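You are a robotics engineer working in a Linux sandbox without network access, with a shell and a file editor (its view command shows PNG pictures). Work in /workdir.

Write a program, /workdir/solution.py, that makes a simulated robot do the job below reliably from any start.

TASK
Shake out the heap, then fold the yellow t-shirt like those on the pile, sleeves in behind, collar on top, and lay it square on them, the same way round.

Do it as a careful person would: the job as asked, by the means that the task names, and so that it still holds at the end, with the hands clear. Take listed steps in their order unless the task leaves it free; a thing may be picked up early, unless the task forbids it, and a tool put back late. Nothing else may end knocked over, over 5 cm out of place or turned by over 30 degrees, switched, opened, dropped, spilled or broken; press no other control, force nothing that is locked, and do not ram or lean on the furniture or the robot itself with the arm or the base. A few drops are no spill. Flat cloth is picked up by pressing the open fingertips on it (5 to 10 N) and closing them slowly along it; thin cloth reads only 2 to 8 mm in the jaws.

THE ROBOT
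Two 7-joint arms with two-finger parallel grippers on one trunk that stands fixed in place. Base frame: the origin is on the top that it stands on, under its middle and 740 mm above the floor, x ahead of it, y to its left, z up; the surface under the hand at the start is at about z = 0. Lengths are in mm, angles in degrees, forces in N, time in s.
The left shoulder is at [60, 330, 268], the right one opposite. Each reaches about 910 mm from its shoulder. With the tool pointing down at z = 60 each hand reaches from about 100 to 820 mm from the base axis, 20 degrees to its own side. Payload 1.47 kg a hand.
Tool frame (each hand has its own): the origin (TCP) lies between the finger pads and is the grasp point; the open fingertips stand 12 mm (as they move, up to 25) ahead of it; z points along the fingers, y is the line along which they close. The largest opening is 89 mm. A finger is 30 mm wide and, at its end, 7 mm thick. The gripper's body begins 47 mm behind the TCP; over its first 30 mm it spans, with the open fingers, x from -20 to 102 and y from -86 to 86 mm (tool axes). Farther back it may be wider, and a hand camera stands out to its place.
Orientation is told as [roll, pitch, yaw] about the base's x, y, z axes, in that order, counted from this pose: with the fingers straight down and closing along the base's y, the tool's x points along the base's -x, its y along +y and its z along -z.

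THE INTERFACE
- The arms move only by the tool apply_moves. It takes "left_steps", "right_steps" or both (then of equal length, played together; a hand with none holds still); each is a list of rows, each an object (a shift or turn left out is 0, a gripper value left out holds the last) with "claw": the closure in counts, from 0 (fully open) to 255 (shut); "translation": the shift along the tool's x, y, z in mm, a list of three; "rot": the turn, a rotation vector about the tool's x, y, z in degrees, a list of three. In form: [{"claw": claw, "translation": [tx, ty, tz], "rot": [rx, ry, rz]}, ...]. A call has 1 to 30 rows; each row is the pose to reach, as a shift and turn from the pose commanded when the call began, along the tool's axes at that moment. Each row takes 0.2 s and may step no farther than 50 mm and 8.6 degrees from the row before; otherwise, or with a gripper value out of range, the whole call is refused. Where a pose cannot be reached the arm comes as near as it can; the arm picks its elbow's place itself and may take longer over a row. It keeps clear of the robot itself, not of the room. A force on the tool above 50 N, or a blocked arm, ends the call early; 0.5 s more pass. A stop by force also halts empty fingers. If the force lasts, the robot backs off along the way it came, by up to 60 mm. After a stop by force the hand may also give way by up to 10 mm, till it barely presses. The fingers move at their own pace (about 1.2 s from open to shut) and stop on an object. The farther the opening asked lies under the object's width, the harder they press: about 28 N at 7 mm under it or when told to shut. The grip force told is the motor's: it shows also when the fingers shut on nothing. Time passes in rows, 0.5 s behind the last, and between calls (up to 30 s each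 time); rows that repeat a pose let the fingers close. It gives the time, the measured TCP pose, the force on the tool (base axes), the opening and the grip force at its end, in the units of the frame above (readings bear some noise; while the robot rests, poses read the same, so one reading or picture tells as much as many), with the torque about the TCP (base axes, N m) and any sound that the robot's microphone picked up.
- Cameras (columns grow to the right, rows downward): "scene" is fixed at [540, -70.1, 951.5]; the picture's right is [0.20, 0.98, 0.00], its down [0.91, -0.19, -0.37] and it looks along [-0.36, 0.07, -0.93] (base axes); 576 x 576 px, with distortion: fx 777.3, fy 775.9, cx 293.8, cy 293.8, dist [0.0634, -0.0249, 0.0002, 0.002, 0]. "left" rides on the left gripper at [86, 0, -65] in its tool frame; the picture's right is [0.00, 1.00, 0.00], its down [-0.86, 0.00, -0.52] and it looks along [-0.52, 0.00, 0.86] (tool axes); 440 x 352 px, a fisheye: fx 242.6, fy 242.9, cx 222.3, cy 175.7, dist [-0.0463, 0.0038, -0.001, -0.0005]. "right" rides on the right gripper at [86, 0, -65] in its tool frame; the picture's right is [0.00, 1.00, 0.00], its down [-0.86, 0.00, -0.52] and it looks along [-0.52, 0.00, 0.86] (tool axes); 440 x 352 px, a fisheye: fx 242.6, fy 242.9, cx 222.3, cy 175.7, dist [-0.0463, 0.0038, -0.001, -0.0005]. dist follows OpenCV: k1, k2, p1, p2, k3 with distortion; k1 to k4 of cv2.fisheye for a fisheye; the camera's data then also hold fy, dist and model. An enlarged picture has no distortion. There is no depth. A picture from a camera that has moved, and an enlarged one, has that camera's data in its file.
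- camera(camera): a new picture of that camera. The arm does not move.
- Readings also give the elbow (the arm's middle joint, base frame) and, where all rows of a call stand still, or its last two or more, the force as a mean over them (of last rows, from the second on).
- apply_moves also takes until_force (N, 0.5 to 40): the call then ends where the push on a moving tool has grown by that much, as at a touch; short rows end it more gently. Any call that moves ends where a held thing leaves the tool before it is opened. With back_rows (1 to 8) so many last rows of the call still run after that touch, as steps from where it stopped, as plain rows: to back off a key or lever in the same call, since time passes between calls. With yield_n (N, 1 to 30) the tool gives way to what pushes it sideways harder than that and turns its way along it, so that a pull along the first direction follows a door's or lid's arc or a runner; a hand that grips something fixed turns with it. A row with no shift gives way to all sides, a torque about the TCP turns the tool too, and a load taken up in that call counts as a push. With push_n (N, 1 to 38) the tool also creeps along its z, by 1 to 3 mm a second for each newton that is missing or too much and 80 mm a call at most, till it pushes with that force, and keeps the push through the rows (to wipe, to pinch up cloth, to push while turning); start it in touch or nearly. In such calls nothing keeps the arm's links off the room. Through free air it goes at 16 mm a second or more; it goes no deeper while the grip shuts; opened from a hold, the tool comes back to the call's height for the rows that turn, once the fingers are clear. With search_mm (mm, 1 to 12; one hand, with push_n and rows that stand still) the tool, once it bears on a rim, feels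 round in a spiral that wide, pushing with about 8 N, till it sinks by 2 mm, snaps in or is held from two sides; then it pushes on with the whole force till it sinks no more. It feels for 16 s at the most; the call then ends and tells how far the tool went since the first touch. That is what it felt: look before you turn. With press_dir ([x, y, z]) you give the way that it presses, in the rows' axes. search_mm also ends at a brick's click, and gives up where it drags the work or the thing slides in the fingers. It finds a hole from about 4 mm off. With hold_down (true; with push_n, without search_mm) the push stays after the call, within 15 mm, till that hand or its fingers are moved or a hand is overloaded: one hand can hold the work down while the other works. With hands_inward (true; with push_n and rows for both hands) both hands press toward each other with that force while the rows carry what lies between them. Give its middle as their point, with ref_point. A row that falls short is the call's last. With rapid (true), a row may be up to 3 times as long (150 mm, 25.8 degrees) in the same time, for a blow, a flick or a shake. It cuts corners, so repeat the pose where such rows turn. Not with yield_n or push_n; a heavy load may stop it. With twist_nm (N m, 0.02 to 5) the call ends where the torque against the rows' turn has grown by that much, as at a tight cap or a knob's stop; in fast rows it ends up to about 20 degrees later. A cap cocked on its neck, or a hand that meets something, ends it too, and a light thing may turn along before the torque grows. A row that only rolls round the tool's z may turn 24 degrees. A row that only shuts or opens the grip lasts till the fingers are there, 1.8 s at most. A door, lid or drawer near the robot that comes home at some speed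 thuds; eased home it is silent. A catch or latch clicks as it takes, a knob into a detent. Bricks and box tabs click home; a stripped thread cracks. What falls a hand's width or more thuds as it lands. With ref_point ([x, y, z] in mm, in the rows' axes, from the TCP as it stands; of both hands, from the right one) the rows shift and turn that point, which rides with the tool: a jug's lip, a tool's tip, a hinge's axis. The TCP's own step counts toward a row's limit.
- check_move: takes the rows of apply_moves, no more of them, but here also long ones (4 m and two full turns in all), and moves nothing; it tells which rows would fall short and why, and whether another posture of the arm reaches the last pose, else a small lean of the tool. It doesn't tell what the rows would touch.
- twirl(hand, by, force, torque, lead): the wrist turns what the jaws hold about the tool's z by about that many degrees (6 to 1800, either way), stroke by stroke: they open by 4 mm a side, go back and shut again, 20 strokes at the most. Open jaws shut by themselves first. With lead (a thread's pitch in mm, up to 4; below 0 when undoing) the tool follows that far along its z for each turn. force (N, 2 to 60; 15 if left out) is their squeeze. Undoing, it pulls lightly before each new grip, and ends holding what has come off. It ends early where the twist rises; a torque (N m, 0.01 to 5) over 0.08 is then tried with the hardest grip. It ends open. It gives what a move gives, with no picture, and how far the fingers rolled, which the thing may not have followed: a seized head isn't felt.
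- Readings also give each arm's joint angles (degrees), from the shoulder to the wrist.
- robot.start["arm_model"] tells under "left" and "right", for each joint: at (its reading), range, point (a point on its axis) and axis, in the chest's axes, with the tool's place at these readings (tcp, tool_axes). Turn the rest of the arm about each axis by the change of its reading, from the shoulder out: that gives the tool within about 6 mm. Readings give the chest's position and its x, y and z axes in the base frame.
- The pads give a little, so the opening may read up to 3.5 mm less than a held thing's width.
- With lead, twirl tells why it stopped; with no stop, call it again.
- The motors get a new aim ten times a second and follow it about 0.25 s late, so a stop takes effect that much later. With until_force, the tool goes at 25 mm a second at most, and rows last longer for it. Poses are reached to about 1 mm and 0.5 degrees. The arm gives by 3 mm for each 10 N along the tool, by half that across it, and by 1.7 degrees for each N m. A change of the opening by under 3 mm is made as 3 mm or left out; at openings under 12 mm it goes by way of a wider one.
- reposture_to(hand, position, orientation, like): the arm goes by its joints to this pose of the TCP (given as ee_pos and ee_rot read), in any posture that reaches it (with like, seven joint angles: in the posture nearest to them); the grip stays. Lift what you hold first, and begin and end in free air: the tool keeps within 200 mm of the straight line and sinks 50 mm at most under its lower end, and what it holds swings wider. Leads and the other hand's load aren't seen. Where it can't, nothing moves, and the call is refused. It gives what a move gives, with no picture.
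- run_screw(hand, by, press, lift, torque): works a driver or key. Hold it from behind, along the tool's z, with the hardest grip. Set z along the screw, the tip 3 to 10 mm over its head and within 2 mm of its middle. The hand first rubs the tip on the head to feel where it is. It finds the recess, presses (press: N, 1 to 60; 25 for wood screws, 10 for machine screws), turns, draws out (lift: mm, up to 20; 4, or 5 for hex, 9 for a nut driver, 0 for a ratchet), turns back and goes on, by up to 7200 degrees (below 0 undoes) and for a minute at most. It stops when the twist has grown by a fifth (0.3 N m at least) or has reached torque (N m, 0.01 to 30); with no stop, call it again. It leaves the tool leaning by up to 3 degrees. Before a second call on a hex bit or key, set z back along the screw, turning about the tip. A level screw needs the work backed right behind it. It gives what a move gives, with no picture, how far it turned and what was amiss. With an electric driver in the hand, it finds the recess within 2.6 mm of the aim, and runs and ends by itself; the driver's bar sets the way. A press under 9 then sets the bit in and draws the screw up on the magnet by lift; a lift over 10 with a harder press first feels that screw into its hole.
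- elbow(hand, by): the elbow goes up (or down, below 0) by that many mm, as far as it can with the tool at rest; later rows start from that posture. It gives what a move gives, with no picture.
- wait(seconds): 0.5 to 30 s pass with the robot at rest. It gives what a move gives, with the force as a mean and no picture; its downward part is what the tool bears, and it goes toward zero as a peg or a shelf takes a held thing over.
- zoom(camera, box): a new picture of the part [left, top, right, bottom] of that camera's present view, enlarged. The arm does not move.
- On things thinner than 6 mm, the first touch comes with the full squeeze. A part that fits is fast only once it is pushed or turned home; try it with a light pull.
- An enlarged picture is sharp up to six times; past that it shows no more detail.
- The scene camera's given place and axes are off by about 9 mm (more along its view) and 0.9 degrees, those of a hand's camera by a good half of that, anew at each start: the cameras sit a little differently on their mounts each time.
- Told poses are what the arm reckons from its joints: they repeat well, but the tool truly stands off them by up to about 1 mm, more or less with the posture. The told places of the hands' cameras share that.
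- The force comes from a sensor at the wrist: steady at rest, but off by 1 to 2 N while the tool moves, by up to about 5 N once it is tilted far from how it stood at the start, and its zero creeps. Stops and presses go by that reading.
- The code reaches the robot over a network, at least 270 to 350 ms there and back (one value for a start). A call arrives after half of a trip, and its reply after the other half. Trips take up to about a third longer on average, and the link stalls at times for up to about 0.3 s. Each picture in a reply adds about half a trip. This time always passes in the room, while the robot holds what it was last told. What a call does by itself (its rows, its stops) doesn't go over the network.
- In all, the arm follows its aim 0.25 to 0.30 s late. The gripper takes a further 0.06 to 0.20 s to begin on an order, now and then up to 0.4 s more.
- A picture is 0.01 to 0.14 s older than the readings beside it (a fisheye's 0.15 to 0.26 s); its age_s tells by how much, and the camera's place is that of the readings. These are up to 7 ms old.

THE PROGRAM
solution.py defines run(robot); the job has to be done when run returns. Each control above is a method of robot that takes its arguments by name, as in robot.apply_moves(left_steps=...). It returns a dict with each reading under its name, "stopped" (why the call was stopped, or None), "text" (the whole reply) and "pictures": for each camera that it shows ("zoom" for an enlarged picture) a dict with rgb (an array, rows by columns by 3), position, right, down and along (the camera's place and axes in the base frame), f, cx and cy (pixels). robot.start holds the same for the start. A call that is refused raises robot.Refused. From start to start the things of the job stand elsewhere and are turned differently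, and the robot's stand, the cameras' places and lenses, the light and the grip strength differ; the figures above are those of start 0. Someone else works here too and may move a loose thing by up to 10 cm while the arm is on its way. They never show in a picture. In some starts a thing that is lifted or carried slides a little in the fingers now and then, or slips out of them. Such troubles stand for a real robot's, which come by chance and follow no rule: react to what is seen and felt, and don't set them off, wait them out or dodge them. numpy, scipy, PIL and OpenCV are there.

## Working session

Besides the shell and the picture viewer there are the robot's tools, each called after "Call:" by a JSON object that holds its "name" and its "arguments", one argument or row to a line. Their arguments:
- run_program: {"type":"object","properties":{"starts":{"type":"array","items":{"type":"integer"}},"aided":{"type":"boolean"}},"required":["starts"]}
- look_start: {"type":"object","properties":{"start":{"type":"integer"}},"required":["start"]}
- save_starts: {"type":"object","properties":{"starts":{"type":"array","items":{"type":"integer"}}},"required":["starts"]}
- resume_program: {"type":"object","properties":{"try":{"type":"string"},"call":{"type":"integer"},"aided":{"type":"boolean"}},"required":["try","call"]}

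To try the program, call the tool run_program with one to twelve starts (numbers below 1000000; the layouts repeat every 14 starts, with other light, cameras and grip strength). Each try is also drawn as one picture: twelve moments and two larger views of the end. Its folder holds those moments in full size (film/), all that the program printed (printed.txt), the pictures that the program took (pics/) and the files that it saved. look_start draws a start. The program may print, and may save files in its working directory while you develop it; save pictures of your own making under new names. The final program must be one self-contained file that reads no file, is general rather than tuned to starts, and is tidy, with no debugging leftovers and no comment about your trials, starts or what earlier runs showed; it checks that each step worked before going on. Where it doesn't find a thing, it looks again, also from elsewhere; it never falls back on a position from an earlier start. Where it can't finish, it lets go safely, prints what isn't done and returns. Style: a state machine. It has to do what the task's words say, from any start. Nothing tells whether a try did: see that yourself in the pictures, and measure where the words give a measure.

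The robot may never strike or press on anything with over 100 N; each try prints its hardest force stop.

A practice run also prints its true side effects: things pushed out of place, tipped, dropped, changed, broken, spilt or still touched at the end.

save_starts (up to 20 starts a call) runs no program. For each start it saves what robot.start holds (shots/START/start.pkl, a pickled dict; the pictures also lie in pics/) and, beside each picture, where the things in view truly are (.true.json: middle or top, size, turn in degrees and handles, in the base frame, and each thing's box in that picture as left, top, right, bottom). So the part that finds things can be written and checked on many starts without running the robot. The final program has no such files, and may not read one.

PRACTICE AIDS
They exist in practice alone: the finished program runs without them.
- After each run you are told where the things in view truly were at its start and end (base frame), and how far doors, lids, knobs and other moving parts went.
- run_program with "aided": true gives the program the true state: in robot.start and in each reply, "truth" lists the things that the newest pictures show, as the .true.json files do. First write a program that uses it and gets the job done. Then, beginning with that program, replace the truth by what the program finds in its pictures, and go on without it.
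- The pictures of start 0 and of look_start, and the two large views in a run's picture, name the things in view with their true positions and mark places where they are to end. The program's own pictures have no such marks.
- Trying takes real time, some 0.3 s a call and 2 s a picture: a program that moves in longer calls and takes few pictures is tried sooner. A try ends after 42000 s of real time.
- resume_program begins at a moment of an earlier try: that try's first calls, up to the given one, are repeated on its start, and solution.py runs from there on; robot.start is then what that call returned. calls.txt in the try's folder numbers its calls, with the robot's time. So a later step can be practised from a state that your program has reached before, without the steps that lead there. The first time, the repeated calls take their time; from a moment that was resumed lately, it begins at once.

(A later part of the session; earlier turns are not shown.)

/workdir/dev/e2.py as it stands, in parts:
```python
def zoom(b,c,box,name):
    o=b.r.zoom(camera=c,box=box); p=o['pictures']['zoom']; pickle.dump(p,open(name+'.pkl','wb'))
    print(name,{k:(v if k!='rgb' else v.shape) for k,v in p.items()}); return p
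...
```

Call:
{"name": "run_program", "arguments": {
  "starts": [1]
}}

```text
start 1: the program ran to its end; ended at 95 s after 48 calls; force stops 0; side effects: none; picture: runs/005_start1/film.png
truly, at the start (base frame, mm): yellow t-shirt middle [369.0, -226.0, 30.0], its own corners (two of the hem, then the upper outer ends) [[445.0, -251.0, 2.0], [382.0, -198.0, 4.0], [386.0, -141.0, 1.0], [418.0, -319.0, 1.0]], the middle of its top edge [271.0, -195.0, 9.0], 18% lying open; folded red t-shirt middle [256.0, -484.0, 31.0], turned 87.0 degrees; black thumb nut middle [432.0, -627.0, 7.0], turned 0.0 degrees; black thumb nut middle [372.0, -627.0, 7.0], turned 0.0 degrees; folded grey t-shirt middle [259.0, -485.0, 10.0], turned 84.0 degrees; jaw cover middle [358.0, -780.0, 21.0], turned 90.0 degrees; burnt element middle [402.0, -780.0, 19.0], turned 90.0 degrees; new element middle [446.0, -780.0, 19.0], turned 90.0 degrees; strip rest middle [402.0, -780.0, 8.0], turned 90.0 degrees; spare sealer middle [267.0, -780.0, 56.0], turned 90.0 degrees
truly, at the end (base frame, mm): yellow t-shirt middle [369.0, -226.0, 30.0], its own corners (two of the hem, then the upper outer ends) [[445.0, -251.0, 2.0], [382.0, -198.0, 4.0], [386.0, -141.0, 1.0], [418.0, -319.0, 1.0]], the middle of its top edge [271.0, -195.0, 9.0], 18% lying open; folded red t-shirt middle [256.0, -484.0, 31.0], turned 87.0 degrees; black thumb nut middle [432.0, -627.0, 7.0], turned 0.0 degrees; black thumb nut middle [372.0, -627.0, 7.0], turned 0.0 degrees; folded grey t-shirt middle [259.0, -485.0, 10.0], turned 84.0 degrees; jaw cover middle [358.0, -780.0, 21.0], turned 90.0 degrees; burnt element middle [402.0, -780.0, 19.0], turned 90.0 degrees; new element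 middle [446.0, -780.0, 19.0], turned 90.0 degrees; strip rest middle [402.0, -780.0, 8.0], turned 90.0 degrees; spare sealer middle [267.0, -780.0, 56.0], turned 90.0 degrees; red sample pot middle [352.0, 545.0, 20.0], turned 90.0 degrees
[0.0, -0.1, -0.2] F[0.1, -0.1, 0.0] o88.8 g0.2
[52s t=66.8] claw 255 l: [299.9, 200.8, 38.0] [-0.1, 0.0, 0.0] F[0.3, 0.0, 0.2] o0.0 g22.1 r: [402.3, -499.2, 316.7] [0.0, -0.1, -0.2] F[0.0, -0.1, 0.0] o88.8 g0.1
[54s t=68.7] up 1 l: [300.8, 200.3, 82.3] [-0.1, 0.0, 0.0] F[0.1, -0.2, -0.1] o0.0 g21.9 r: [402.3, -499.2, 316.6] [0.0, -0.1, -0.2] F[-0.1, 0.1, 0.0] o88.8 g0.0
[55s t=69.8] down 1 l: [300.5, 200.6, 37.1] [0.0, 0.1, 0.0] F[0.2, 0.1, -0.1] o0.0 g21.4 r: [402.3, -499.1, 316.7] [0.0, -0.1, -0.2] F[-0.1, 0.0, 0.0] o88.8 g0.1
[56s t=71.2] up 2 l: [300.2, 200.4, 128.0] [-0.2, -0.2, 0.1] F[0.3, -0.2, 0.1] o0.0 g21.8 r: [402.3, -499.2, 316.7] [0.0, -0.1, -0.2] F[-0.3, 0.2, 0.1] o88.8 g0.0
[57s t=72.5] down 2 l: [300.6, 200.6, 37.5] [0.0, 0.2, 0.0] F[-0.2, -0.4, -0.3] o0.0 g21.7 r: [402.3, -499.2, 316.6] [0.0, -0.1, -0.2] F[-0.1, 0.0, 0.2] o88.8 g0.0
[59s t=74.2] up 4 l: [300.7, 200.3, 218.5] [-0.2, -0.2, 0.1] F[0.1, 0.0, 0.1] o0.0 g21.9 r: [402.3, -499.2, 316.6] [0.0, -0.1, -0.2] F[-0.2, 0.2, 0.1] o88.8 g0.1
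[60s t=76.1] down 4 l: [300.6, 201.2, 37.8] [-0.1, 0.1, 0.0] F[0.1, 0.0, 0.2] o0.0 g21.6 r: [402.3, -499.2, 316.6] [0.0, -0.1, -0.2] F[-0.2, 0.1, 0.0] o88.8 g0.0
[62s t=78.7] up 8 l: [300.5, 200.4, 397.4] [-0.1, -0.1, 0.1] F[0.0, -0.4, 0.1] o0.0 g21.8 r: [402.3, -499.2, 316.7] [0.0, -0.1, -0.2] F[-0.2, 0.1, 0.0] o88.8 g0.1
[65s t=81.2] down 8 l: [300.3, 200.8, 38.0] [0.0, 0.2, 0.0] F[-0.1, 0.0, 0.2] o0.0 g22.1 r: [402.3, -499.2, 316.6] [0.0, -0.1, -0.2] F[-0.1, 0.1, 0.0] o88.8 g0.1
[66s t=82.7] rapid l: [300.6, 199.9, 338.4] [-0.3, -0.6, 0.1] F[-0.1, 0.0, 0.8] o0.0 g21.5 r: [402.4, -498.8, 316.7] [0.0, -0.1, -0.1] F[-0.1, 0.0, 0.3] o88.8 g0.1
[67s t=84.2] rapid l: [300.9, 201.1, 37.6] [0.1, 0.4, 0.1] F[-0.1, 0.2, 0.3] o0.0 g21.8 r: [402.3, -498.8, 316.6] [0.0, -0.1, -0.1] F[-0.1, -0.1, 0.2] o88.8 g0.1
[69s t=86.3]  l: [301.0, 200.2, 298.2] [-0.1, -0.2, 0.1] F[0.1, -0.1, 0.2] o0.0 g22.0 r: [402.3, -499.2, 316.7] [0.0, -0.1, -0.2] F[-0.3, -0.2, 0.3] o88.8 g0.0
[72s t=89.4] yaw 80 l: [301.3, 200.4, 297.2] [0.0, -0.1, 80.6] F[0.1, -0.1, 0.0] o0.0 g21.6 r: [402.3, -499.2, 316.7] [0.0, -0.1, -0.2] F[-0.1, -0.2, 0.2] o88.8 g0.2
[75s t=93.1] yaw 0 l: [299.8, 199.9, 297.5] [-0.1, -0.1, 0.4] F[0.2, -0.1, 0.2] o0.0 g21.8 r: [402.3, -499.2, 316.6] [0.0, -0.1, -0.2] F[-0.2, -0.1, 0.2] o88.8 g0.3
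[76s t=94.8] yaw 80 fast l: [299.6, 199.9, 297.8] [0.0, -0.1, 80.5] F[0.1, -0.2, -0.1] o0.0 g21.7 r: [402.3, -499.2, 316.7] [0.0, -0.1, -0.2] F[-0.2, -0.3, 0.1] o88.8 g0.1
```

```bash
cd /workdir; sed 's/ r: .*//' runs/005_start1/printed.txt | grep -v stopped| cut -c1-200
```

```text
[5s t=6.7] claw 0 l: [300.0, 199.4, 12.4] [0.0, -0.1, -0.1] F[0.2, -0.5, 0.5] o88.8 g0.5
[9s t=10.7] claw 40 l: [300.6, 200.3, 17.4] [0.0, -0.1, -0.1] F[0.1, -0.2, 1.3] o74.8 g0.1
[11s t=14.4] claw 80 l: [300.2, 200.1, 21.0] [0.0, -0.1, -0.1] F[0.2, 0.0, 0.7] o60.8 g0.1
[14s t=18.0] claw 120 l: [299.7, 199.8, 23.6] [0.0, 0.0, -0.1] F[0.3, 0.0, 0.5] o46.7 g0.1
[17s t=21.5] claw 160 l: [299.9, 199.9, 24.8] [0.0, 0.0, -0.1] F[0.0, -0.2, 0.5] o32.7 g0.1
[19s t=25.0] claw 200 l: [299.9, 199.9, 25.2] [0.0, -0.1, -0.1] F[0.3, 0.2, 0.7] o18.9 g0.1
[22s t=28.4] claw 230 l: [300.3, 200.0, 25.0] [0.0, 0.0, -0.1] F[0.1, -0.1, 0.4] o8.1 g0.0
[25s t=32.0] claw 255 l: [300.4, 199.8, 24.3] [0.0, 0.0, -0.1] F[0.0, 0.1, 0.6] o0.0 g22.0
[29s t=37.0] touch l: [299.7, 200.3, 12.3] [0.0, -0.1, -0.1] F[0.2, 0.1, 1.2] o88.8 g0.1
  off left 12.3 0.2 None 
[34s t=42.7] pushclose l: [299.4, 200.0, 24.6] [-0.1, 0.0, -0.3] F[-2.2, -2.2, 6.8] o0.0 g22.8
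time_s: 42.7
left_ee_pos: [299.4, 200.0, 24.6]
left_ee_rot: [-0.1, 0.0, -0.3]
left_contact_force: [-2.2, -2.2, 6.8]
left_mean force: [-0.62, 0.35, 8.77]
left_moment: [-0.03, 0.03, 0.02]
left_opening: 0.0
left_grip_force: 22.8
left_joint angles: [29.2, -9.2, -0.8, 169.0, -0.2, 20.2, -151.7]
left_elbow: [63.8, 328.1, 566.0]
right_ee_pos: [402.3, -499.3, 316.6]
right_ee_rot: [0.0, -0.1, -0.2]
right_contact_force: [0.0, -0.1, 0.0]
right_mean force: [0.03, -0.17, 0.02]
right_moment: [0.03, 0.01, 0.0]
right_opening: 88.8
right_grip_force: 0.2
right_joint angles: [-68.5, -23.9, 34.5, 121.2, 13.6, 79.
[37s t=46.5] z 16 l: [299.6, 200.9, 14.0] [-0.1, 0.0, 0.0] F[0.2, 0.1, 0.1] o88.8 g0.1
[38s t=48.1] z 14 l: [300.8, 200.9, 12.7] [0.0, -0.1, 0.0] F[0.0, -0.4, 1.7] o88.8 g0.0
[39s t=49.6] z 12 l: [300.8, 200.9, 12.7] [0.0, -0.1, 0.0] F[0.6, 0.8, 5.7] o88.8 g0.1
[40s t=51.1] z 11 l: [300.8, 200.9, 12.6] [0.0, -0.1, 0.0] F[-0.3, 1.4, 9.0] o89.1 g0.0
[42s t=52.7] z 10 l: [300.8, 200.9, 12.6] [0.0, -0.1, 0.0] F[-1.4, 2.0, 11.9] o89.1 g0.6
[43s t=54.2] z 9 l: [300.8, 200.8, 12.6] [0.0, -0.1, 0.0] F[-2.5, 2.6, 15.1] o89.1 g0.2
[45s t=57.0] claw 100 l: [300.0, 200.8, 38.2] [-0.1, 0.0, 0.0] F[0.0, -0.1, 0.1] o54.0 g0.1
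[46s t=58.8] claw 200 l: [300.0, 200.8, 38.2] [-0.1, 0.0, 0.0] F[0.1, -0.1, 0.0] o18.9 g0.1
[47s t=60.5] claw 255 l: [300.0, 200.8, 38.2] [-0.1, 0.0, 0.0] F[0.2, 0.1, -0.1] o0.0 g22.5
[49s t=62.8] claw 0 l: [299.9, 200.8, 38.0] [-0.1, 0.0, 0.0] F[-0.1, 0.0, 0.1] o88.8 g0.0
[51s t=64.8] claw 128 l: [299.9, 200.8, 38.0] [-0.1, 0.0, 0.0] F[0.1, -0.1, 0.0] o44.3 g0.2
[52s t=66.8] claw 255 l: [299.9, 200.8, 38.0] [-0.1, 0.0, 0.0] F[0.3, 0.0, 0.2] o0.0 g22.1
[54s t=68.7] up 1 l: [300.8, 200.3, 82.3] [-0.1, 0.0, 0.0] F[0.1, -0.2, -0.1] o0.0 g21.9
[55s t=69.8] down 1 l: [300.5, 200.6, 37.1] [0.0, 0.1, 0.0] F[0.2, 0.1, -0.1] o0.0 g21.4
[56s t=71.2] up 2 l: [300.2, 200.4, 128.0] [-0.2, -0.2, 0.1] F[0.3, -0.2, 0.1] o0.0 g21.8
[57s t=72.5] down 2 l: [300.6, 200.6, 37.5] [0.0, 0.2, 0.0] F[-0.2, -0.4, -0.3] o0.0 g21.7
[59s t=74.2] up 4 l: [300.7, 200.3, 218.5] [-0.2, -0.2, 0.1] F[0.1, 0.0, 0.1] o0.0 g21.9
[60s t=76.1] down 4 l: [300.6, 201.2, 37.8] [-0.1, 0.1, 0.0] F[0.1, 0.0, 0.2] o0.0 g21.6
[62s t=78.7] up 8 l: [300.5, 200.4, 397.4] [-0.1, -0.1, 0.1] F[0.0, -0.4, 0.1] o0.0 g21.8
[65s t=81.2] down 8 l: [300.3, 200.8, 38.0] [0.0, 0.2, 0.0] F[-0.1, 0.0, 0.2] o0.0 g22.1
[66s t=82.7] rapid l: [300.6, 199.9, 338.4] [-0.3, -0.6, 0.1] F[-0.1, 0.0, 0.8] o0.0 g21.5
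[67s t=84.2] rapid l: [300.9, 201.1, 37.6] [0.1, 0.4, 0.1] F[-0.1, 0.2, 0.3] o0.0 g21.8
[69s t=86.3]  l: [301.0, 200.2, 298.2] [-0.1, -0.2, 0.1] F[0.1, -0.1, 0.2] o0.0 g22.0
[72s t=89.4] yaw 80 l: [301.3, 200.4, 297.2] [0.0, -0.1, 80.6] F[0.1, -0.1, 0.0] o0.0 g21.6
[75s t=93.1] yaw 0 l: [299.8, 199.9, 297.5] [-0.1, -0.1, 0.4] F[0.2, -0.1, 0.2] o0.0 g21.8
[76s t=94.8] yaw 80 fast l: [299.6, 199.9, 297.8] [0.0, -0.1, 80.5] F[0.1, -0.2, -0.1] o0.0 g21.7
```

```bash
cd /workdir; cat > dev/lib1.py <<'E'
import numpy as np, cv2, time, os, pickle
from scipy.spatial.transform import Rotation as Rot
np.set_printoptions(precision=1,suppress=True,linewidth=200)
R0=np.diag([-1.,1.,-1.]); TIP=25.
H=('left','right'); SH={'left':np.array([60,330,268.]),'right':np.array([60,-330,268.])}
def START(): return int(os.getcwd().split('start')[-1].split('_')[0])
def axes(q):
    return Rot.from_rotvec([q[4],-q[3],0],degrees=True).as_matrix()@Rot.from_euler('z',q[5],degrees=True).as_matrix()@R0
def tcp(q): return q[:3]-TIP*axes(q)[:,2]
def P(x,y,z,lx=0,ly=0,yaw=180): return np.array([x,y,z,lx,ly,yaw],float)
def short(w): return TIP-np.interp(w,[0,8,19,33,47,61,75,89],[24.4,25,25.3,24.9,23.7,21.1,17.5,12.5])
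def counts(w): return int(round(np.clip(np.interp(w,[0,8.1,88.8],[255,230,0]),0,255)))
class Bot:
    def __init__(s,robot):
        s.r=robot; s.last=robot.start; s.t0=time.time(); s.truth=robot.start.get('truth'); s.q={}
        for h in H:
            p=s.last[h+'_ee_pos']; j7=s.last[h+'_joint angles'][6]
            az=np.degrees(np.arctan2(p[1]-SH[h][1],p[0]-SH[h][0]))
            s.q[h]=s.meas(h,az+180+(j7 if h=='left' else -j7))
    def meas(s,h,near):
        R=Rot.from_euler('xyz',s.last[h+'_ee_rot'],degrees=True).as_matrix()@R0
        z=R[:,2]; n=np.hypot(z[0],z[1])+1e-9; l=z[:2]/n*np.degrees(np.arctan2(n,-z[2]))
        M=Rot.from_rotvec([l[1],-l[0],0],degrees=True).as_matrix().T@R@R0
        yaw=np.degrees(np.arctan2(M[1,0],M[0,0])); yaw=near+(yaw-near+180)%360-180
        return np.r_[np.array(s.last[h+'_ee_pos'])+TIP*z,l,yaw]
    def took(s,o):
        if 'left_ee_pos' in o: s.last=o
        if o.get('truth'): s.truth=o['truth']
        return o
    def thing(s,n='yellow t-shirt'):
        for x in s.truth or []:
            if x['name']==n: return x
    def rows(s,h,qs,ws=None):
        r0=axes(s.q[h]); p0=tcp(s.q[h]); out=[]
        for i,q in enumerate(qs):
            d={'translation':(r0.T@(tcp(q)-p0)).tolist(),'rot':Rot.from_matrix(r0.T@axes(q)).as_rotvec(degrees=True).tolist()}
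            if ws is not None and ws[i] is not None: d['claw']=counts(ws[i])
            out.append(d)
        return out
    def play(s,paths,ws=None,**kw):
        n=len(next(iter(paths.values()))); ws=ws or {}
        for i in range(0,n,30):
            a={h+'_steps':s.rows(h,p[i:i+30],ws[h][i:i+30] if h in ws else None) for h,p in paths.items()}
            o=s.took(s.r.apply_moves(**a,**kw))
            for h,p in paths.items():
                e=p[i:i+30][-1]; m=s.meas(h,e[5])
                off=np.linalg.norm(m[:3]-e[:3]); ang=np.degrees(Rot.from_matrix(axes(m).T@axes(e)).magnitude())
                free=np.linalg.norm(o[h+'_contact_force'])<3
                s.q[h]=m if (o['stopped'] or off>8 or ang>4) else e
                if (off>8 or ang>4): print('  off',h,round(off,1),round(ang,1),e,m,o[h+'_joint angles'],[f'{k}: {v}' for k,v in o.items() if 'short' in k])
            if o['stopped']: print('  stopped',o['stopped']); break
        return o
    def seg(s,a,b,step,turn):
        n=1
        for h in b:
            n=max(n,(np.linalg.norm(b[h][:3]-a[h][:3])+TIP*np.radians(np.linalg.norm(b[h][3:5]-a[h][3:5])))/step,(np.linalg.norm(b[h][3:]-a[h][3:]))/turn)
        n=int(np.ceil(n-1e-6))
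        return {h:[a[h]+(b[h]-a[h])*k/n for k in range(1,n+1)] for h in b}
    def run(s,*legs,rapid=False,**kw):
        "legs: dicts with left/right poses, w (dict of openings), step, n"
        hands=[h for h in H if any(h in l or h in l.get('w',{}) for l in legs)]
        cur={h:s.q[h] for h in hands}; paths={h:[] for h in hands}; ws={h:[] for h in hands}
        for l in legs:
            tg={h:np.array(l.get(h,cur[h]),float) for h in hands}
            p=s.seg(cur,tg,l.get('step',140 if rapid else 46),l.get('turn',22 if rapid else 8))
            for h in hands:
                pp=p[h]+[tg[h]]*l.get('hold',0); paths[h]+=pp; ws[h]+=[l.get('w',{}).get(h)]*len(pp)
            cur=tg
        if rapid: kw['rapid']=True
        return s.play(paths,ws,**kw)
    def go(s,rapid=False,**l): return s.run(l,rapid=rapid)
    def pinch(s,tg,w0=45,z=0.,n=5):
        "tg: hand -> pose (xy, lean, yaw); hands are above"
        def at(h,w):
            q=tg[h].copy(); q[2]=z; q[:3]+=short(w)*axes(q)[:,2]; return q
        legs=[{h:at(h,w0)+[0,0,14,0,0,0] for h in tg},{**{h:at(h,w0) for h in tg},'step':7,'hold':1}]
        for w in np.linspace(w0,0,n+1)[1:]: legs.append({**{h:at(h,w)+[0,0,.01*w,0,0,0] for h in tg},'w':{h:w for h in tg}})
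        legs[-1]['hold']=1
        return s.run(*legs)
    def pic(s,c,name=None,box=None):
        o=s.r.camera(camera=c) if box is None else s.r.zoom(camera=c,box=box)
        s.took(o); p=o['pictures'][c if box is None else 'zoom']
        if name: pickle.dump((p,{k:v for k,v in s.last.items() if k not in('pictures',)},s.thing()),open(name+'.pkl','wb'))
        return p
    def say(s,t=''):
        l=s.last; T=s.thing()
        print(f"[{time.time()-s.t0:.0f}s t={l['time_s']}] {t}",*[f"{h[0]}: {s.meas(h,s.q[h][5]).round().astype(int).tolist()} F{l[h+'_contact_force']} o{l[h+'_opening']}" for h in H],flush=True)
    def tell(s):
        T=s.thing(); f=lambda v:np.array(v).astype(int).tolist()
        if T: print('     truth',f(T['own_corners']),'neck',f(T['neck']),'open',T['lies_open'],flush=True)
E
cat > dev/e4.py <<'E'
def shake(b,hands,amp=110,n=3):
    legs=[]
    for i in range(n):
        legs+=[{h:b.q[h]-[0,0,amp,0,0,0] for h in hands},{h:b.q[h] for h in hands}]
    legs[-1]['hold']=2
    b.run(*legs,rapid=True); b.say('shaken')
def run(robot):
    b=Bot(robot); S=START(); T=b.thing(); c=np.array(T['centre']); C=np.array(T['corners']); b.say(f'start {S}')
    def grab(k,inset,across=True):
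        d=C[k,:2]-c[:2]; d/=np.linalg.norm(d); p=C[k,:2]-inset*d
        return p,np.degrees(np.arctan2(d[1],d[0]))
    def wrap(y,mid): return mid+(y-mid+90)%180-90
    b.go(left=P(350,200,330,0,0,150),right=P(350,-300,330,0,0,200 if b.q['right'][5]>180 else 150),rapid=True); b.say('ready')
    VIEW=P(400,-250,400,0,60,90)
    if S in(4,3,12):
        if S==4: p,a=grab(1,22)
        if S==3: p,a=grab(3,25)
        if S==12: p,a=grab(0,25); p=(c[:2]*0.45+C[0,:2]*0.55)
        yaw=wrap(a,135)
        b.go(left=P(*p,100,0,0,yaw),right=VIEW,w={'left':50},rapid=True); b.say('above')
        b.pinch({'left':P(*p,0,0,0,yaw)},w0=50,z=1 if S!=12 else 40); b.say('pinched')
        b.run(dict(left=P(*p,150,0,0,yaw)),dict(left=P(310,130,700,45,-20,yaw))); b.say('up')
        b.pic('right','a_up');b.tell()
        shake(b,['left'])
        b.pic('right','b_shaken');b.tell()
    else:
        p,a=grab(0,20); r,ar=grab(3,25)
        yl=wrap(a,200); yr=wrap(ar,150)
        b.go(left=P(*p,100,0,0,yl),right=P(*r,100,0,0,yr),w={'left':50,'right':50},rapid=True); b.say('above')
        b.pinch({'left':P(*p,0,0,0,yl),'right':P(*r,0,0,0,yr)},w0=50,z=1); b.say('pinched')
        b.run(dict(left=P(*p,150,0,0,yl),right=P(*r,150,0,0,yr)),dict(left=P(330,200,570,0,0,270),right=P(330,-200,570,0,0,90))); b.say('up')
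        b.pic('left','a_up');b.tell()
        shake(b,H)
        b.pic('left','b_shaken');b.tell()
        for y in(230,260,280):
            b.go(left=P(330,y,570,0,0,270),right=P(330,-y,570,0,0,90)); b.say('spread')
            if abs(b.last['left_contact_force'][1]-b.last['right_contact_force'][1])>6: break
        b.pic('left','c_spread');b.pic('scene','d_scene');b.tell()
E
cat dev/lib1.py dev/e4.py > solution.py
```

```text
(no output)
```

Call:
{"name": "run_program", "arguments": {
  "starts": [4,3,12,10],
  "aided": true
}}

```text
start 4: the program ran to its end; ended at 22 s after 7 calls; force stops 0; side effects: yellow tee is still touched; picture: runs/006_start4/film.png
truly, at the start (base frame, mm): yellow t-shirt middle [360.0, -55.0, 30.0], its own corners (two of the hem, then the upper outer ends) [[441.0, -52.0, 2.0], [363.0, -24.0, 4.0], [348.0, 31.0, 1.0], [439.0, -125.0, 1.0]], the middle of its top edge [258.0, -59.0, 9.0], 18% lying open; folded red t-shirt middle [285.0, -330.0, 31.0], turned 96.0 degrees; folded grey t-shirt middle [284.0, -338.0, 10.0], turned 94.0 degrees; black thumb nut middle [372.0, -477.0, 7.0], turned 0.0 degrees; black thumb nut middle [432.0, -477.0, 7.0], turned 0.0 degrees; jaw cover middle [358.0, -630.0, 21.0], turned 90.0 degrees; burnt element middle [402.0, -630.0, 19.0], turned 90.0 degrees; new element middle [446.0, -630.0, 19.0], turned 90.0 degrees; strip rest middle [402.0, -630.0, 8.0], turned 90.0 degrees; spare sealer middle [267.0, -630.0, 56.0], turned 90.0 degrees
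truly, at the end (base frame, mm): yellow t-shirt middle [347.0, 130.0, 476.0], its own corners (two of the hem, then the upper outer ends) [[342.0, 137.0, 248.0], [363.0, 119.0, 276.0], [290.0, 179.0, 423.0], [342.0, 55.0, 418.0]], the middle of its top edge [309.0, 130.0, 623.0], 9% lying open; folded red t-shirt middle [285.0, -330.0, 31.0], turned 96.0 degrees; folded grey t-shirt middle [284.0, -338.0, 10.0], turned 94.0 degrees
[0s t=0.0] start 4 l: [462, 21, 268, 0, 0, 0] F[0.0, 0.0, 0.0] o88.9 r: [392, -324, 271, 0, 0, 360] F[0.0, 0.0, 0.0] o88.9
[2s t=2.4] ready l: [350, 200, 330, 0, 0, 150] F[-0.1, 0.3, -0.2] o88.9 r: [350, -300, 330, 0, 0, 200] F[0.1, 0.3, -0.1] o88.9
[3s t=4.5] above l: [263, -52, 100, 0, 0, 179] F[0.0, 0.1, -0.2] o49.9 r: [400, -250, 400, 0, 60, 90] F[-1.7, -0.1, 0.1] o88.9
[217s t=13.6] pinched l: [265, -54, 6, 0, 0, 178] F[-0.6, 2.5, 14.6] o6.0 r: [400, -250, 400, 0, 60, 90] F[-1.3, -0.1, -0.1] o88.9
[327s t=18.1] up l: [310, 130, 700, 45, -20, 178] F[-0.8, 0.6, -2.6] o4.7 r: [400, -250, 400, 0, 60, 90] F[-1.4, -0.1, 0.0] o88.9
     truth [[331, 125, 340], [362, 118, 367], [293, 183, 510], [340, 50, 509]] neck [301, 132, 706] open 0.09
  off left 83.1 0.7 [310.  130.  700.   45.  -20.  178.6] [317.4 128.6 617.3  44.4 -19.5 178.8] [19.1, -49.3, 11.0, 107.4, 3.7, 72.8, 29.4] []
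  stopped stopped in row 2 (left hand): the arm was blocked (upper arm on something outside); the commanded pose is now the measured one
[399s t=21.2] shaken l: [317, 129, 617, 44, -20, 179] F[-0.7, 0.6, -2.8] o4.7 r: [400, -250, 400, 0, 60, 90] F[-1.4, -0.1, -0.1] o88.9
     truth [[342, 139, 248], [364, 121, 276], [291, 180, 423], [342, 55, 418]] neck [309, 130, 623] open 0.09

start 3: the program ran to its end; ended at 18 s after 7 calls; force stops 0; side effects: yellow tee is still touched; picture: runs/006_start3/film.png
truly, at the start (base frame, mm): yellow t-shirt middle [359.0, -59.0, 30.0], its own corners (two of the hem, then the upper outer ends) [[440.0, -55.0, 2.0], [361.0, -28.0, 4.0], [345.0, 27.0, 1.0], [439.0, -127.0, 1.0]], the middle of its top edge [257.0, -65.0, 9.0], 18% lying open; folded red t-shirt middle [281.0, -333.0, 31.0], turned 89.0 degrees; folded grey t-shirt middle [284.0, -336.0, 10.0], turned 87.0 degrees; black thumb nut middle [372.0, -477.0, 7.0], turned 0.0 degrees; black thumb nut middle [432.0, -477.0, 7.0], turned 0.0 degrees
truly, at the end (base frame, mm): yellow t-shirt middle [295.0, 140.0, 471.0], its own corners (two of the hem, then the upper outer ends) [[322.0, 107.0, 419.0], [337.0, 174.0, 246.0], [322.0, 147.0, 243.0], [320.0, 138.0, 675.0]], the middle of its top edge [252.0, 93.0, 444.0], 10% lying open; folded red t-shirt middle [281.0, -333.0, 31.0], turned 89.0 degrees; folded grey t-shirt middle [284.0, -336.0, 10.0], turned 87.0 degrees
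[0s t=0.0] start 3 l: [391, 27, 309, 0, 0, 0] F[0.0, 0.0, 0.0] o88.8 r: [371, -277, 316, 0, 0, 360] F[0.0, 0.0, 0.0] o88.8
[2s t=2.4] ready l: [349, 201, 330, 0, 0, 150] F[-0.3, 0.1, 0.1] o88.8 r: [350, -300, 330, 0, 0, 200] F[-0.3, -0.2, 0.0] o88.8
[3s t=4.6] above l: [455, -109, 100, 0, 0, 152] F[0.1, 0.5, 0.3] o50.0 r: [400, -250, 400, 0, 60, 90] F[0.0, -0.2, -0.1] o88.8
[96s t=9.5] pinched l: [456, -111, 4, 0, 0, 152] F[-0.6, -0.5, 6.8] o4.1 r: [400, -250, 400, 0, 60, 90] F[0.0, 0.0, 0.0] o88.8
[210s t=14.2] up l: [310, 130, 700, 45, -20, 152] F[0.0, 0.3, -0.7] o4.1 r: [400, -250, 400, 0, 60, 90] F[0.0, 0.0, 0.0] o88.8
     truth [[337, 89, 426], [339, 178, 250], [321, 153, 246], [321, 136, 675]] neck [268, 82, 445] open 0.1
[289s t=17.6] shaken l: [310, 130, 700, 45, -20, 152] F[-0.1, 0.0, -0.5] o4.1 r: [400, -250, 400, 0, 60, 90] F[-0.1, 0.1, -0.1] o88.8
     truth [[323, 107, 419], [339, 175, 247], [324, 148, 243], [320, 138, 675]] neck [252, 91, 444] open 0.1

start 12: the program ran to its end; ended at 20 s after 7 calls; force stops 0; side effects: yellow tee is still touched; picture: runs/006_start12/film.png
truly, at the start (base frame, mm): yellow t-shirt middle [386.0, -54.0, 30.0], its own corners (two of the hem, then the upper outer ends) [[464.0, -74.0, 2.0], [397.0, -25.0, 4.0], [397.0, 32.0, 1.0], [441.0, -142.0, 1.0]], the middle of its top edge [286.0, -29.0, 9.0], 18% lying open; folded red t-shirt middle [320.0, -339.0, 31.0], turned 82.0 degrees; folded grey t-shirt middle [323.0, -335.0, 10.0], turned 80.0 degrees; black thumb nut middle [432.0, -477.0, 7.0], turned 0.0 degrees; black thumb nut middle [372.0, -477.0, 7.0], turned 0.0 degrees; burnt element middle [402.0, -630.0, 19.0], turned 90.0 degrees; jaw cover middle [358.0, -630.0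, 21.0], turned 90.0 degrees; new element middle [446.0, -630.0, 19.0], turned 90.0 degrees; strip rest middle [402.0, -630.0, 8.0], turned 90.0 degrees; spare sealer middle [267.0, -630.0, 56.0], turned 90.0 degrees; scrap tray middle [157.0, -610.0, 13.0], turned 90.0 degrees
truly, at the end (base frame, mm): yellow t-shirt middle [310.0, 94.0, 500.0], its own corners (two of the hem, then the upper outer ends) [[404.0, 123.0, 485.0], [349.0, 115.0, 531.0], [333.0, 161.0, 470.0], [347.0, 41.0, 251.0]], the middle of its top edge [314.0, 163.0, 431.0], 11% lying open; folded red t-shirt middle [320.0, -339.0, 31.0], turned 82.0 degrees; folded grey t-shirt middle [323.0, -335.0, 10.0], turned 80.0 degrees
[0s t=0.0] start 12 l: [318, 35, 345, 0, 0, 0] F[0.0, 0.0, 0.0] o88.7 r: [410, -384, 257, 0, 0, 0] F[0.0, 0.0, 0.0] o88.7
[2s t=2.1] ready l: [350, 201, 330, 0, 0, 150] F[-0.1, 0.1, 0.0] o88.7 r: [350, -300, 331, 0, 0, 150] F[0.1, 0.0, 0.2] o88.7
[3s t=3.9] above l: [390, 4, 99, 0, 0, 85] F[0.0, 0.0, 0.0] o49.9 r: [400, -250, 400, 0, 60, 90] F[-0.2, 3.0, -0.2] o88.7
[172s t=12.6] pinched l: [391, 5, 40, 0, 0, 85] F[0.1, -0.2, 0.1] o7.1 r: [400, -250, 400, 0, 60, 90] F[0.0, 3.2, 0.0] o88.7
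[279s t=16.6] up l: [310, 131, 700, 45, -20, 85] F[0.9, 0.3, -0.9] o6.8 r: [400, -250, 400, 0, 60, 90] F[-0.1, 2.9, -0.2] o88.7
     truth [[405, 120, 585], [347, 116, 629], [330, 164, 567], [354, 34, 353]] neck [308, 167, 528] open 0.12
  off left 95.3 0.7 [310.  130.  700.   45.  -20.   85.1] [312.9 129.6 604.8  44.5 -19.5  85.2] [28.0, -50.3, 8.7, 110.6, -3.1, 71.8, -58.6] []
  stopped stopped in row 3 (left hand): the arm was blocked (upper arm on something outside); the commanded pose is now the measured one
[347s t=19.4] shaken l: [313, 130, 605, 45, -19, 85] F[0.8, 0.4, -0.8] o6.8 r: [400, -250, 400, 0, 60, 90] F[0.0, 2.7, -0.5] o88.7
     truth [[405, 122, 486], [349, 115, 531], [334, 161, 470], [348, 38, 252]] neck [315, 164, 431] open 0.11

start 10: the program ran to its end; ended at 21 s after 11 calls; force stops 0; side effects: yellow tee is still touched; picture: runs/006_start10/film.png
truly, at the start (base frame, mm): yellow t-shirt middle [344.0, -24.0, 30.0], its own corners (two of the hem, then the upper outer ends) [[425.0, -24.0, 2.0], [348.0, 7.0, 4.0], [335.0, 62.0, 1.0], [420.0, -97.0, 1.0]], the middle of its top edge [242.0, -25.0, 9.0], 18% lying open; folded red t-shirt middle [296.0, -334.0, 31.0], turned 89.0 degrees; folded grey t-shirt middle [298.0, -336.0, 10.0], turned 86.0 degrees; black thumb nut middle [372.0, -477.0, 7.0], turned 0.0 degrees; black thumb nut middle [432.0, -477.0, 7.0], turned 0.0 degrees
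truly, at the end (base frame, mm): yellow t-shirt middle [335.0, -28.0, 498.0], its own corners (two of the hem, then the upper outer ends) [[349.0, -208.0, 312.0], [360.0, 107.0, 297.0], [330.0, 254.0, 572.0], [338.0, -245.0, 555.0]], the middle of its top edge [332.0, 0.0, 458.0], 13% lying open
[0s t=0.0] start 10 l: [386, 67, 284, 0, 0, 0] F[0.0, 0.0, 0.0] o88.9 r: [376, -270, 332, 0, 0, 360] F[0.0, 0.0, 0.0] o88.9
[2s t=2.3] ready l: [350, 200, 330, 0, 0, 150] F[0.0, -0.3, 0.0] o88.9 r: [350, -300, 330, 0, 0, 200] F[0.0, 0.1, -0.2] o88.9
[3s t=4.5] above l: [331, 61, 100, 0, 0, 278] F[0.3, 0.0, 0.1] o49.9 r: [436, -80, 99, 0, 0, 149] F[-0.3, 0.2, 0.1] o49.9
[127s t=9.5] pinched l: [333, 60, 3, 0, 0, 279] F[0.5, -0.1, 8.4] o7.3 r: [438, -79, 5, 0, 0, 149] F[-0.8, -1.5, 8.2] o5.2
[243s t=13.2] up l: [328, 196, 571, 0, -1, 269] F[0.1, -7.0, -0.6] o6.5 r: [329, -197, 570, 0, 0, 91] F[0.3, 6.6, -0.4] o4.4
     truth [[356, 84, 494], [319, 138, 558], [329, 195, 572], [340, -187, 557]] neck [352, -6, 415] open 0.17
[353s t=17.1] shaken l: [328, 196, 571, 0, -1, 269] F[0.2, -6.6, -0.6] o6.5 r: [329, -197, 570, 0, 0, 91] F[-0.1, 6.3, -0.1] o4.4
     truth [[358, 84, 495], [321, 138, 556], [329, 195, 572], [339, -188, 557]] neck [349, -6, 410] open 0.17
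[405s t=18.8] spread l: [330, 230, 570, 0, 0, 270] F[0.1, -1.7, -0.1] o5.2 r: [330, -229, 570, 0, 0, 90] F[0.2, 2.0, -0.6] o4.4
[428s t=19.9] spread l: [329, 255, 570, 0, -1, 270] F[0.6, -11.8, -0.2] o4.4 r: [330, -254, 570, 0, 0, 91] F[-0.2, 11.8, -0.7] o4.4
     truth [[349, -208, 312], [369, 107, 298], [330, 254, 572], [339, -245, 555]] neck [334, 0, 458] open 0.13
```

```bash
cd /workdir; for d in runs/00[6-9]*; do echo $d; cat $d/printed.txt | cut -c1-260; ls -l --time-style=full-iso $d/solution.py $d/printed.txt | cut -c30-; done
```

```text
runs/006_start10
[0s t=0.0] start 10 l: [386, 67, 284, 0, 0, 0] F[0.0, 0.0, 0.0] o88.9 r: [376, -270, 332, 0, 0, 360] F[0.0, 0.0, 0.0] o88.9
[2s t=2.3] ready l: [350, 200, 330, 0, 0, 150] F[0.0, -0.3, 0.0] o88.9 r: [350, -300, 330, 0, 0, 200] F[0.0, 0.1, -0.2] o88.9
[3s t=4.5] above l: [331, 61, 100, 0, 0, 278] F[0.3, 0.0, 0.1] o49.9 r: [436, -80, 99, 0, 0, 149] F[-0.3, 0.2, 0.1] o49.9
[127s t=9.5] pinched l: [333, 60, 3, 0, 0, 279] F[0.5, -0.1, 8.4] o7.3 r: [438, -79, 5, 0, 0, 149] F[-0.8, -1.5, 8.2] o5.2
[243s t=13.2] up l: [328, 196, 571, 0, -1, 269] F[0.1, -7.0, -0.6] o6.5 r: [329, -197, 570, 0, 0, 91] F[0.3, 6.6, -0.4] o4.4
     truth [[356, 84, 494], [319, 138, 558], [329, 195, 572], [340, -187, 557]] neck [352, -6, 415] open 0.17
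[353s t=17.1] shaken l: [328, 196, 571, 0, -1, 269] F[0.2, -6.6, -0.6] o6.5 r: [329, -197, 570, 0, 0, 91] F[-0.1, 6.3, -0.1] o4.4
     truth [[358, 84, 495], [321, 138, 556], [329, 195, 572], [339, -188, 557]] neck [349, -6, 410] open 0.17
[405s t=18.8] spread l: [330, 230, 570, 0, 0, 270] F[0.1, -1.7, -0.1] o5.2 r: [330, -229, 570, 0, 0, 90] F[0.2, 2.0, -0.6] o4.4
[428s t=19.9] spread l: [329, 255, 570, 0, -1, 270] F[0.6, -11.8, -0.2] o4.4 r: [330, -254, 570, 0, 0, 91] F[-0.2, 11.8, -0.7] o4.4
     truth [[349, -208, 312], [369, 107, 298], [330, 254, 572], [339, -245, 555]] neck [334, 0, 458] open 0.13
 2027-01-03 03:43:15.575818675 +0000 runs/006_start10/printed.txt
 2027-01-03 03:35:48.229007479 +0000 runs/006_start10/solution.py
runs/006_start12
[0s t=0.0] start 12 l: [318, 35, 345, 0, 0, 0] F[0.0, 0.0, 0.0] o88.7 r: [410, -384, 257, 0, 0, 0] F[0.0, 0.0, 0.0] o88.7
[2s t=2.1] ready l: [350, 201, 330, 0, 0, 150] F[-0.1, 0.1, 0.0] o88.7 r: [350, -300, 331, 0, 0, 150] F[0.1, 0.0, 0.2] o88.7
[3s t=3.9] above l: [390, 4, 99, 0, 0, 85] F[0.0, 0.0, 0.0] o49.9 r: [400, -250, 400, 0, 60, 90] F[-0.2, 3.0, -0.2] o88.7
[172s t=12.6] pinched l: [391, 5, 40, 0, 0, 85] F[0.1, -0.2, 0.1] o7.1 r: [400, -250, 400, 0, 60, 90] F[0.0, 3.2, 0.0] o88.7
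[279s t=16.6] up l: [310, 131, 700, 45, -20, 85] F[0.9, 0.3, -0.9] o6.8 r: [400, -250, 400, 0, 60, 90] F[-0.1, 2.9, -0.2] o88.7
     truth [[405, 120, 585], [347, 116, 629], [330, 164, 567], [354, 34, 353]] neck [308, 167, 528] open 0.12
  off left 95.3 0.7 [310.  130.  700.   45.  -20.   85.1] [312.9 129.6 604.8  44.5 -19.5  85.2] [28.0, -50.3, 8.7, 110.6, -3.1, 71.8, -58.6] []
  stopped stopped in row 3 (left hand): the arm was blocked (upper arm on something outside); the commanded pose is now the measured one
[347s t=19.4] shaken l: [313, 130, 605, 45, -19, 85] F[0.8, 0.4, -0.8] o6.8 r: [400, -250, 400, 0, 60, 90] F[0.0, 2.7, -0.5] o88.7
     truth [[405, 122, 486], [349, 115, 531], [334, 161, 470], [348, 38, 252]] neck [315, 164, 431] open 0.11
 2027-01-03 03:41:42.675522582 +0000 runs/006_start12/printed.txt
 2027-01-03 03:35:46.236235878 +0000 runs/006_start12/solution.py
runs/006_start3
[0s t=0.0] start 3 l: [391, 27, 309, 0, 0, 0] F[0.0, 0.0, 0.0] o88.8 r: [371, -277, 316, 0, 0, 360] F[0.0, 0.0, 0.0] o88.8
[2s t=2.4] ready l: [349, 201, 330, 0, 0, 150] F[-0.3, 0.1, 0.1] o88.8 r: [350, -300, 330, 0, 0, 200] F[-0.3, -0.2, 0.0] o88.8
[3s t=4.6] above l: [455, -109, 100, 0, 0, 152] F[0.1, 0.5, 0.3] o50.0 r: [400, -250, 400, 0, 60, 90] F[0.0, -0.2, -0.1] o88.8
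[96s t=9.5] pinched l: [456, -111, 4, 0, 0, 152] F[-0.6, -0.5, 6.8] o4.1 r: [400, -250, 400, 0, 60, 90] F[0.0, 0.0, 0.0] o88.8
[210s t=14.2] up l: [310, 130, 700, 45, -20, 152] F[0.0, 0.3, -0.7] o4.1 r: [400, -250, 400, 0, 60, 90] F[0.0, 0.0, 0.0] o88.8
     truth [[337, 89, 426], [339, 178, 250], [321, 153, 246], [321, 136, 675]] neck [268, 82, 445] open 0.1
[289s t=17.6] shaken l: [310, 130, 700, 45, -20, 152] F[-0.1, 0.0, -0.5] o4.1 r: [400, -250, 400, 0, 60, 90] F[-0.1, 0.1, -0.1] o88.8
     truth [[323, 107, 419], [339, 175, 247], [324, 148, 243], [320, 138, 675]] neck [252, 91, 444] open 0.1
 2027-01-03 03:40:45.644353061 +0000 runs/006_start3/printed.txt
 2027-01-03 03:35:48.259451597 +0000 runs/006_start3/solution.py
runs/006_start4
[0s t=0.0] start 4 l: [462, 21, 268, 0, 0, 0] F[0.0, 0.0, 0.0] o88.9 r: [392, -324, 271, 0, 0, 360] F[0.0, 0.0, 0.0] o88.9
[2s t=2.4] ready l: [350, 200, 330, 0, 0, 150] F[-0.1, 0.3, -0.2] o88.9 r: [350, -300, 330, 0, 0, 200] F[0.1, 0.3, -0.1] o88.9
[3s t=4.5] above l: [263, -52, 100, 0, 0, 179] F[0.0, 0.1, -0.2] o49.9 r: [400, -250, 400, 0, 60, 90] F[-1.7, -0.1, 0.1] o88.9
[217s t=13.6] pinched l: [265, -54, 6, 0, 0, 178] F[-0.6, 2.5, 14.6] o6.0 r: [400, -250, 400, 0, 60, 90] F[-1.3, -0.1, -0.1] o88.9
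[327s t=18.1] up l: [310, 130, 700, 45, -20, 178] F[-0.8, 0.6, -2.6] o4.7 r: [400, -250, 400, 0, 60, 90] F[-1.4, -0.1, 0.0] o88.9
     truth [[331, 125, 340], [362, 118, 367], [293, 183, 510], [340, 50, 509]] neck [301, 132, 706] open 0.09
  off left 83.1 0.7 [310.  130.  700.   45.  -20.  178.6] [317.4 128.6 617.3  44.4 -19.5 178.8] [19.1, -49.3, 11.0, 107.4, 3.7, 72.8, 29.4] []
  stopped stopped in row 2 (left hand): the arm was blocked (upper arm on something outside); the commanded pose is now the measured one
[399s t=21.2] shaken l: [317, 129, 617, 44, -20, 179] F[-0.7, 0.6, -2.8] o4.7 r: [400, -250, 400, 0, 60, 90] F[-1.4, -0.1, -0.1] o88.9
     truth [[342, 139, 248], [364, 121, 276], [291, 180, 423], [342, 55, 418]] neck [309, 130, 623] open 0.09
 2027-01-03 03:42:36.507599483 +0000 runs/006_start4/printed.txt
 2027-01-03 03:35:48.150756023 +0000 runs/006_start4/solution.py
```

```bash
cd /workdir; cat > dev/mont.py <<'E'
import sys,glob,pickle,numpy as np,cv2,os
from PIL import Image
def load(f):
    if f.endswith('.pkl'):
        d=pickle.load(open(f,'rb')); d=d[0] if isinstance(d,tuple) else d
        return d['rgb'] if isinstance(d,dict) else d
    return np.array(Image.open(f).convert('RGB'))
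def mont(ims,labels,cols,w,out='/tmp/m0.png'):
    h=int(w*max(i.shape[0]/i.shape[1] for i in ims)); rows=-(-len(ims)//cols)
    M=np.zeros((rows*h,cols*w,3),np.uint8)
    for k,(im,l) in enumerate(zip(ims,labels)):
        hh=int(w*im.shape[0]/im.shape[1]); im=cv2.resize(np.ascontiguousarray(im),(w,hh),interpolation=cv2.INTER_AREA if w<im.shape[1] else cv2.INTER_CUBIC)
        cv2.putText(im,l,(3,13),0,.45,(0,0,0),3);cv2.putText(im,l,(3,13),0,.45,(255,255,255),1)
        M[k//cols*h:k//cols*h+hh,k%cols*w:k%cols*w+w]=im
    Image.fromarray(M).save(out)
if __name__=='__main__':
    cols,w=int(sys.argv[1]),int(sys.argv[2]); fs=sys.argv[3:]
    mont([load(f) for f in fs],[f.replace('runs/','').replace('start','s').replace('.pkl','').replace('.png','') for f in fs],cols,w)
E
python3 dev/mont.py 4 440 runs/006_start{4,3,12,10}/*.pkl runs/006_start10/film/1[01]*
```

```text
(no output)
```

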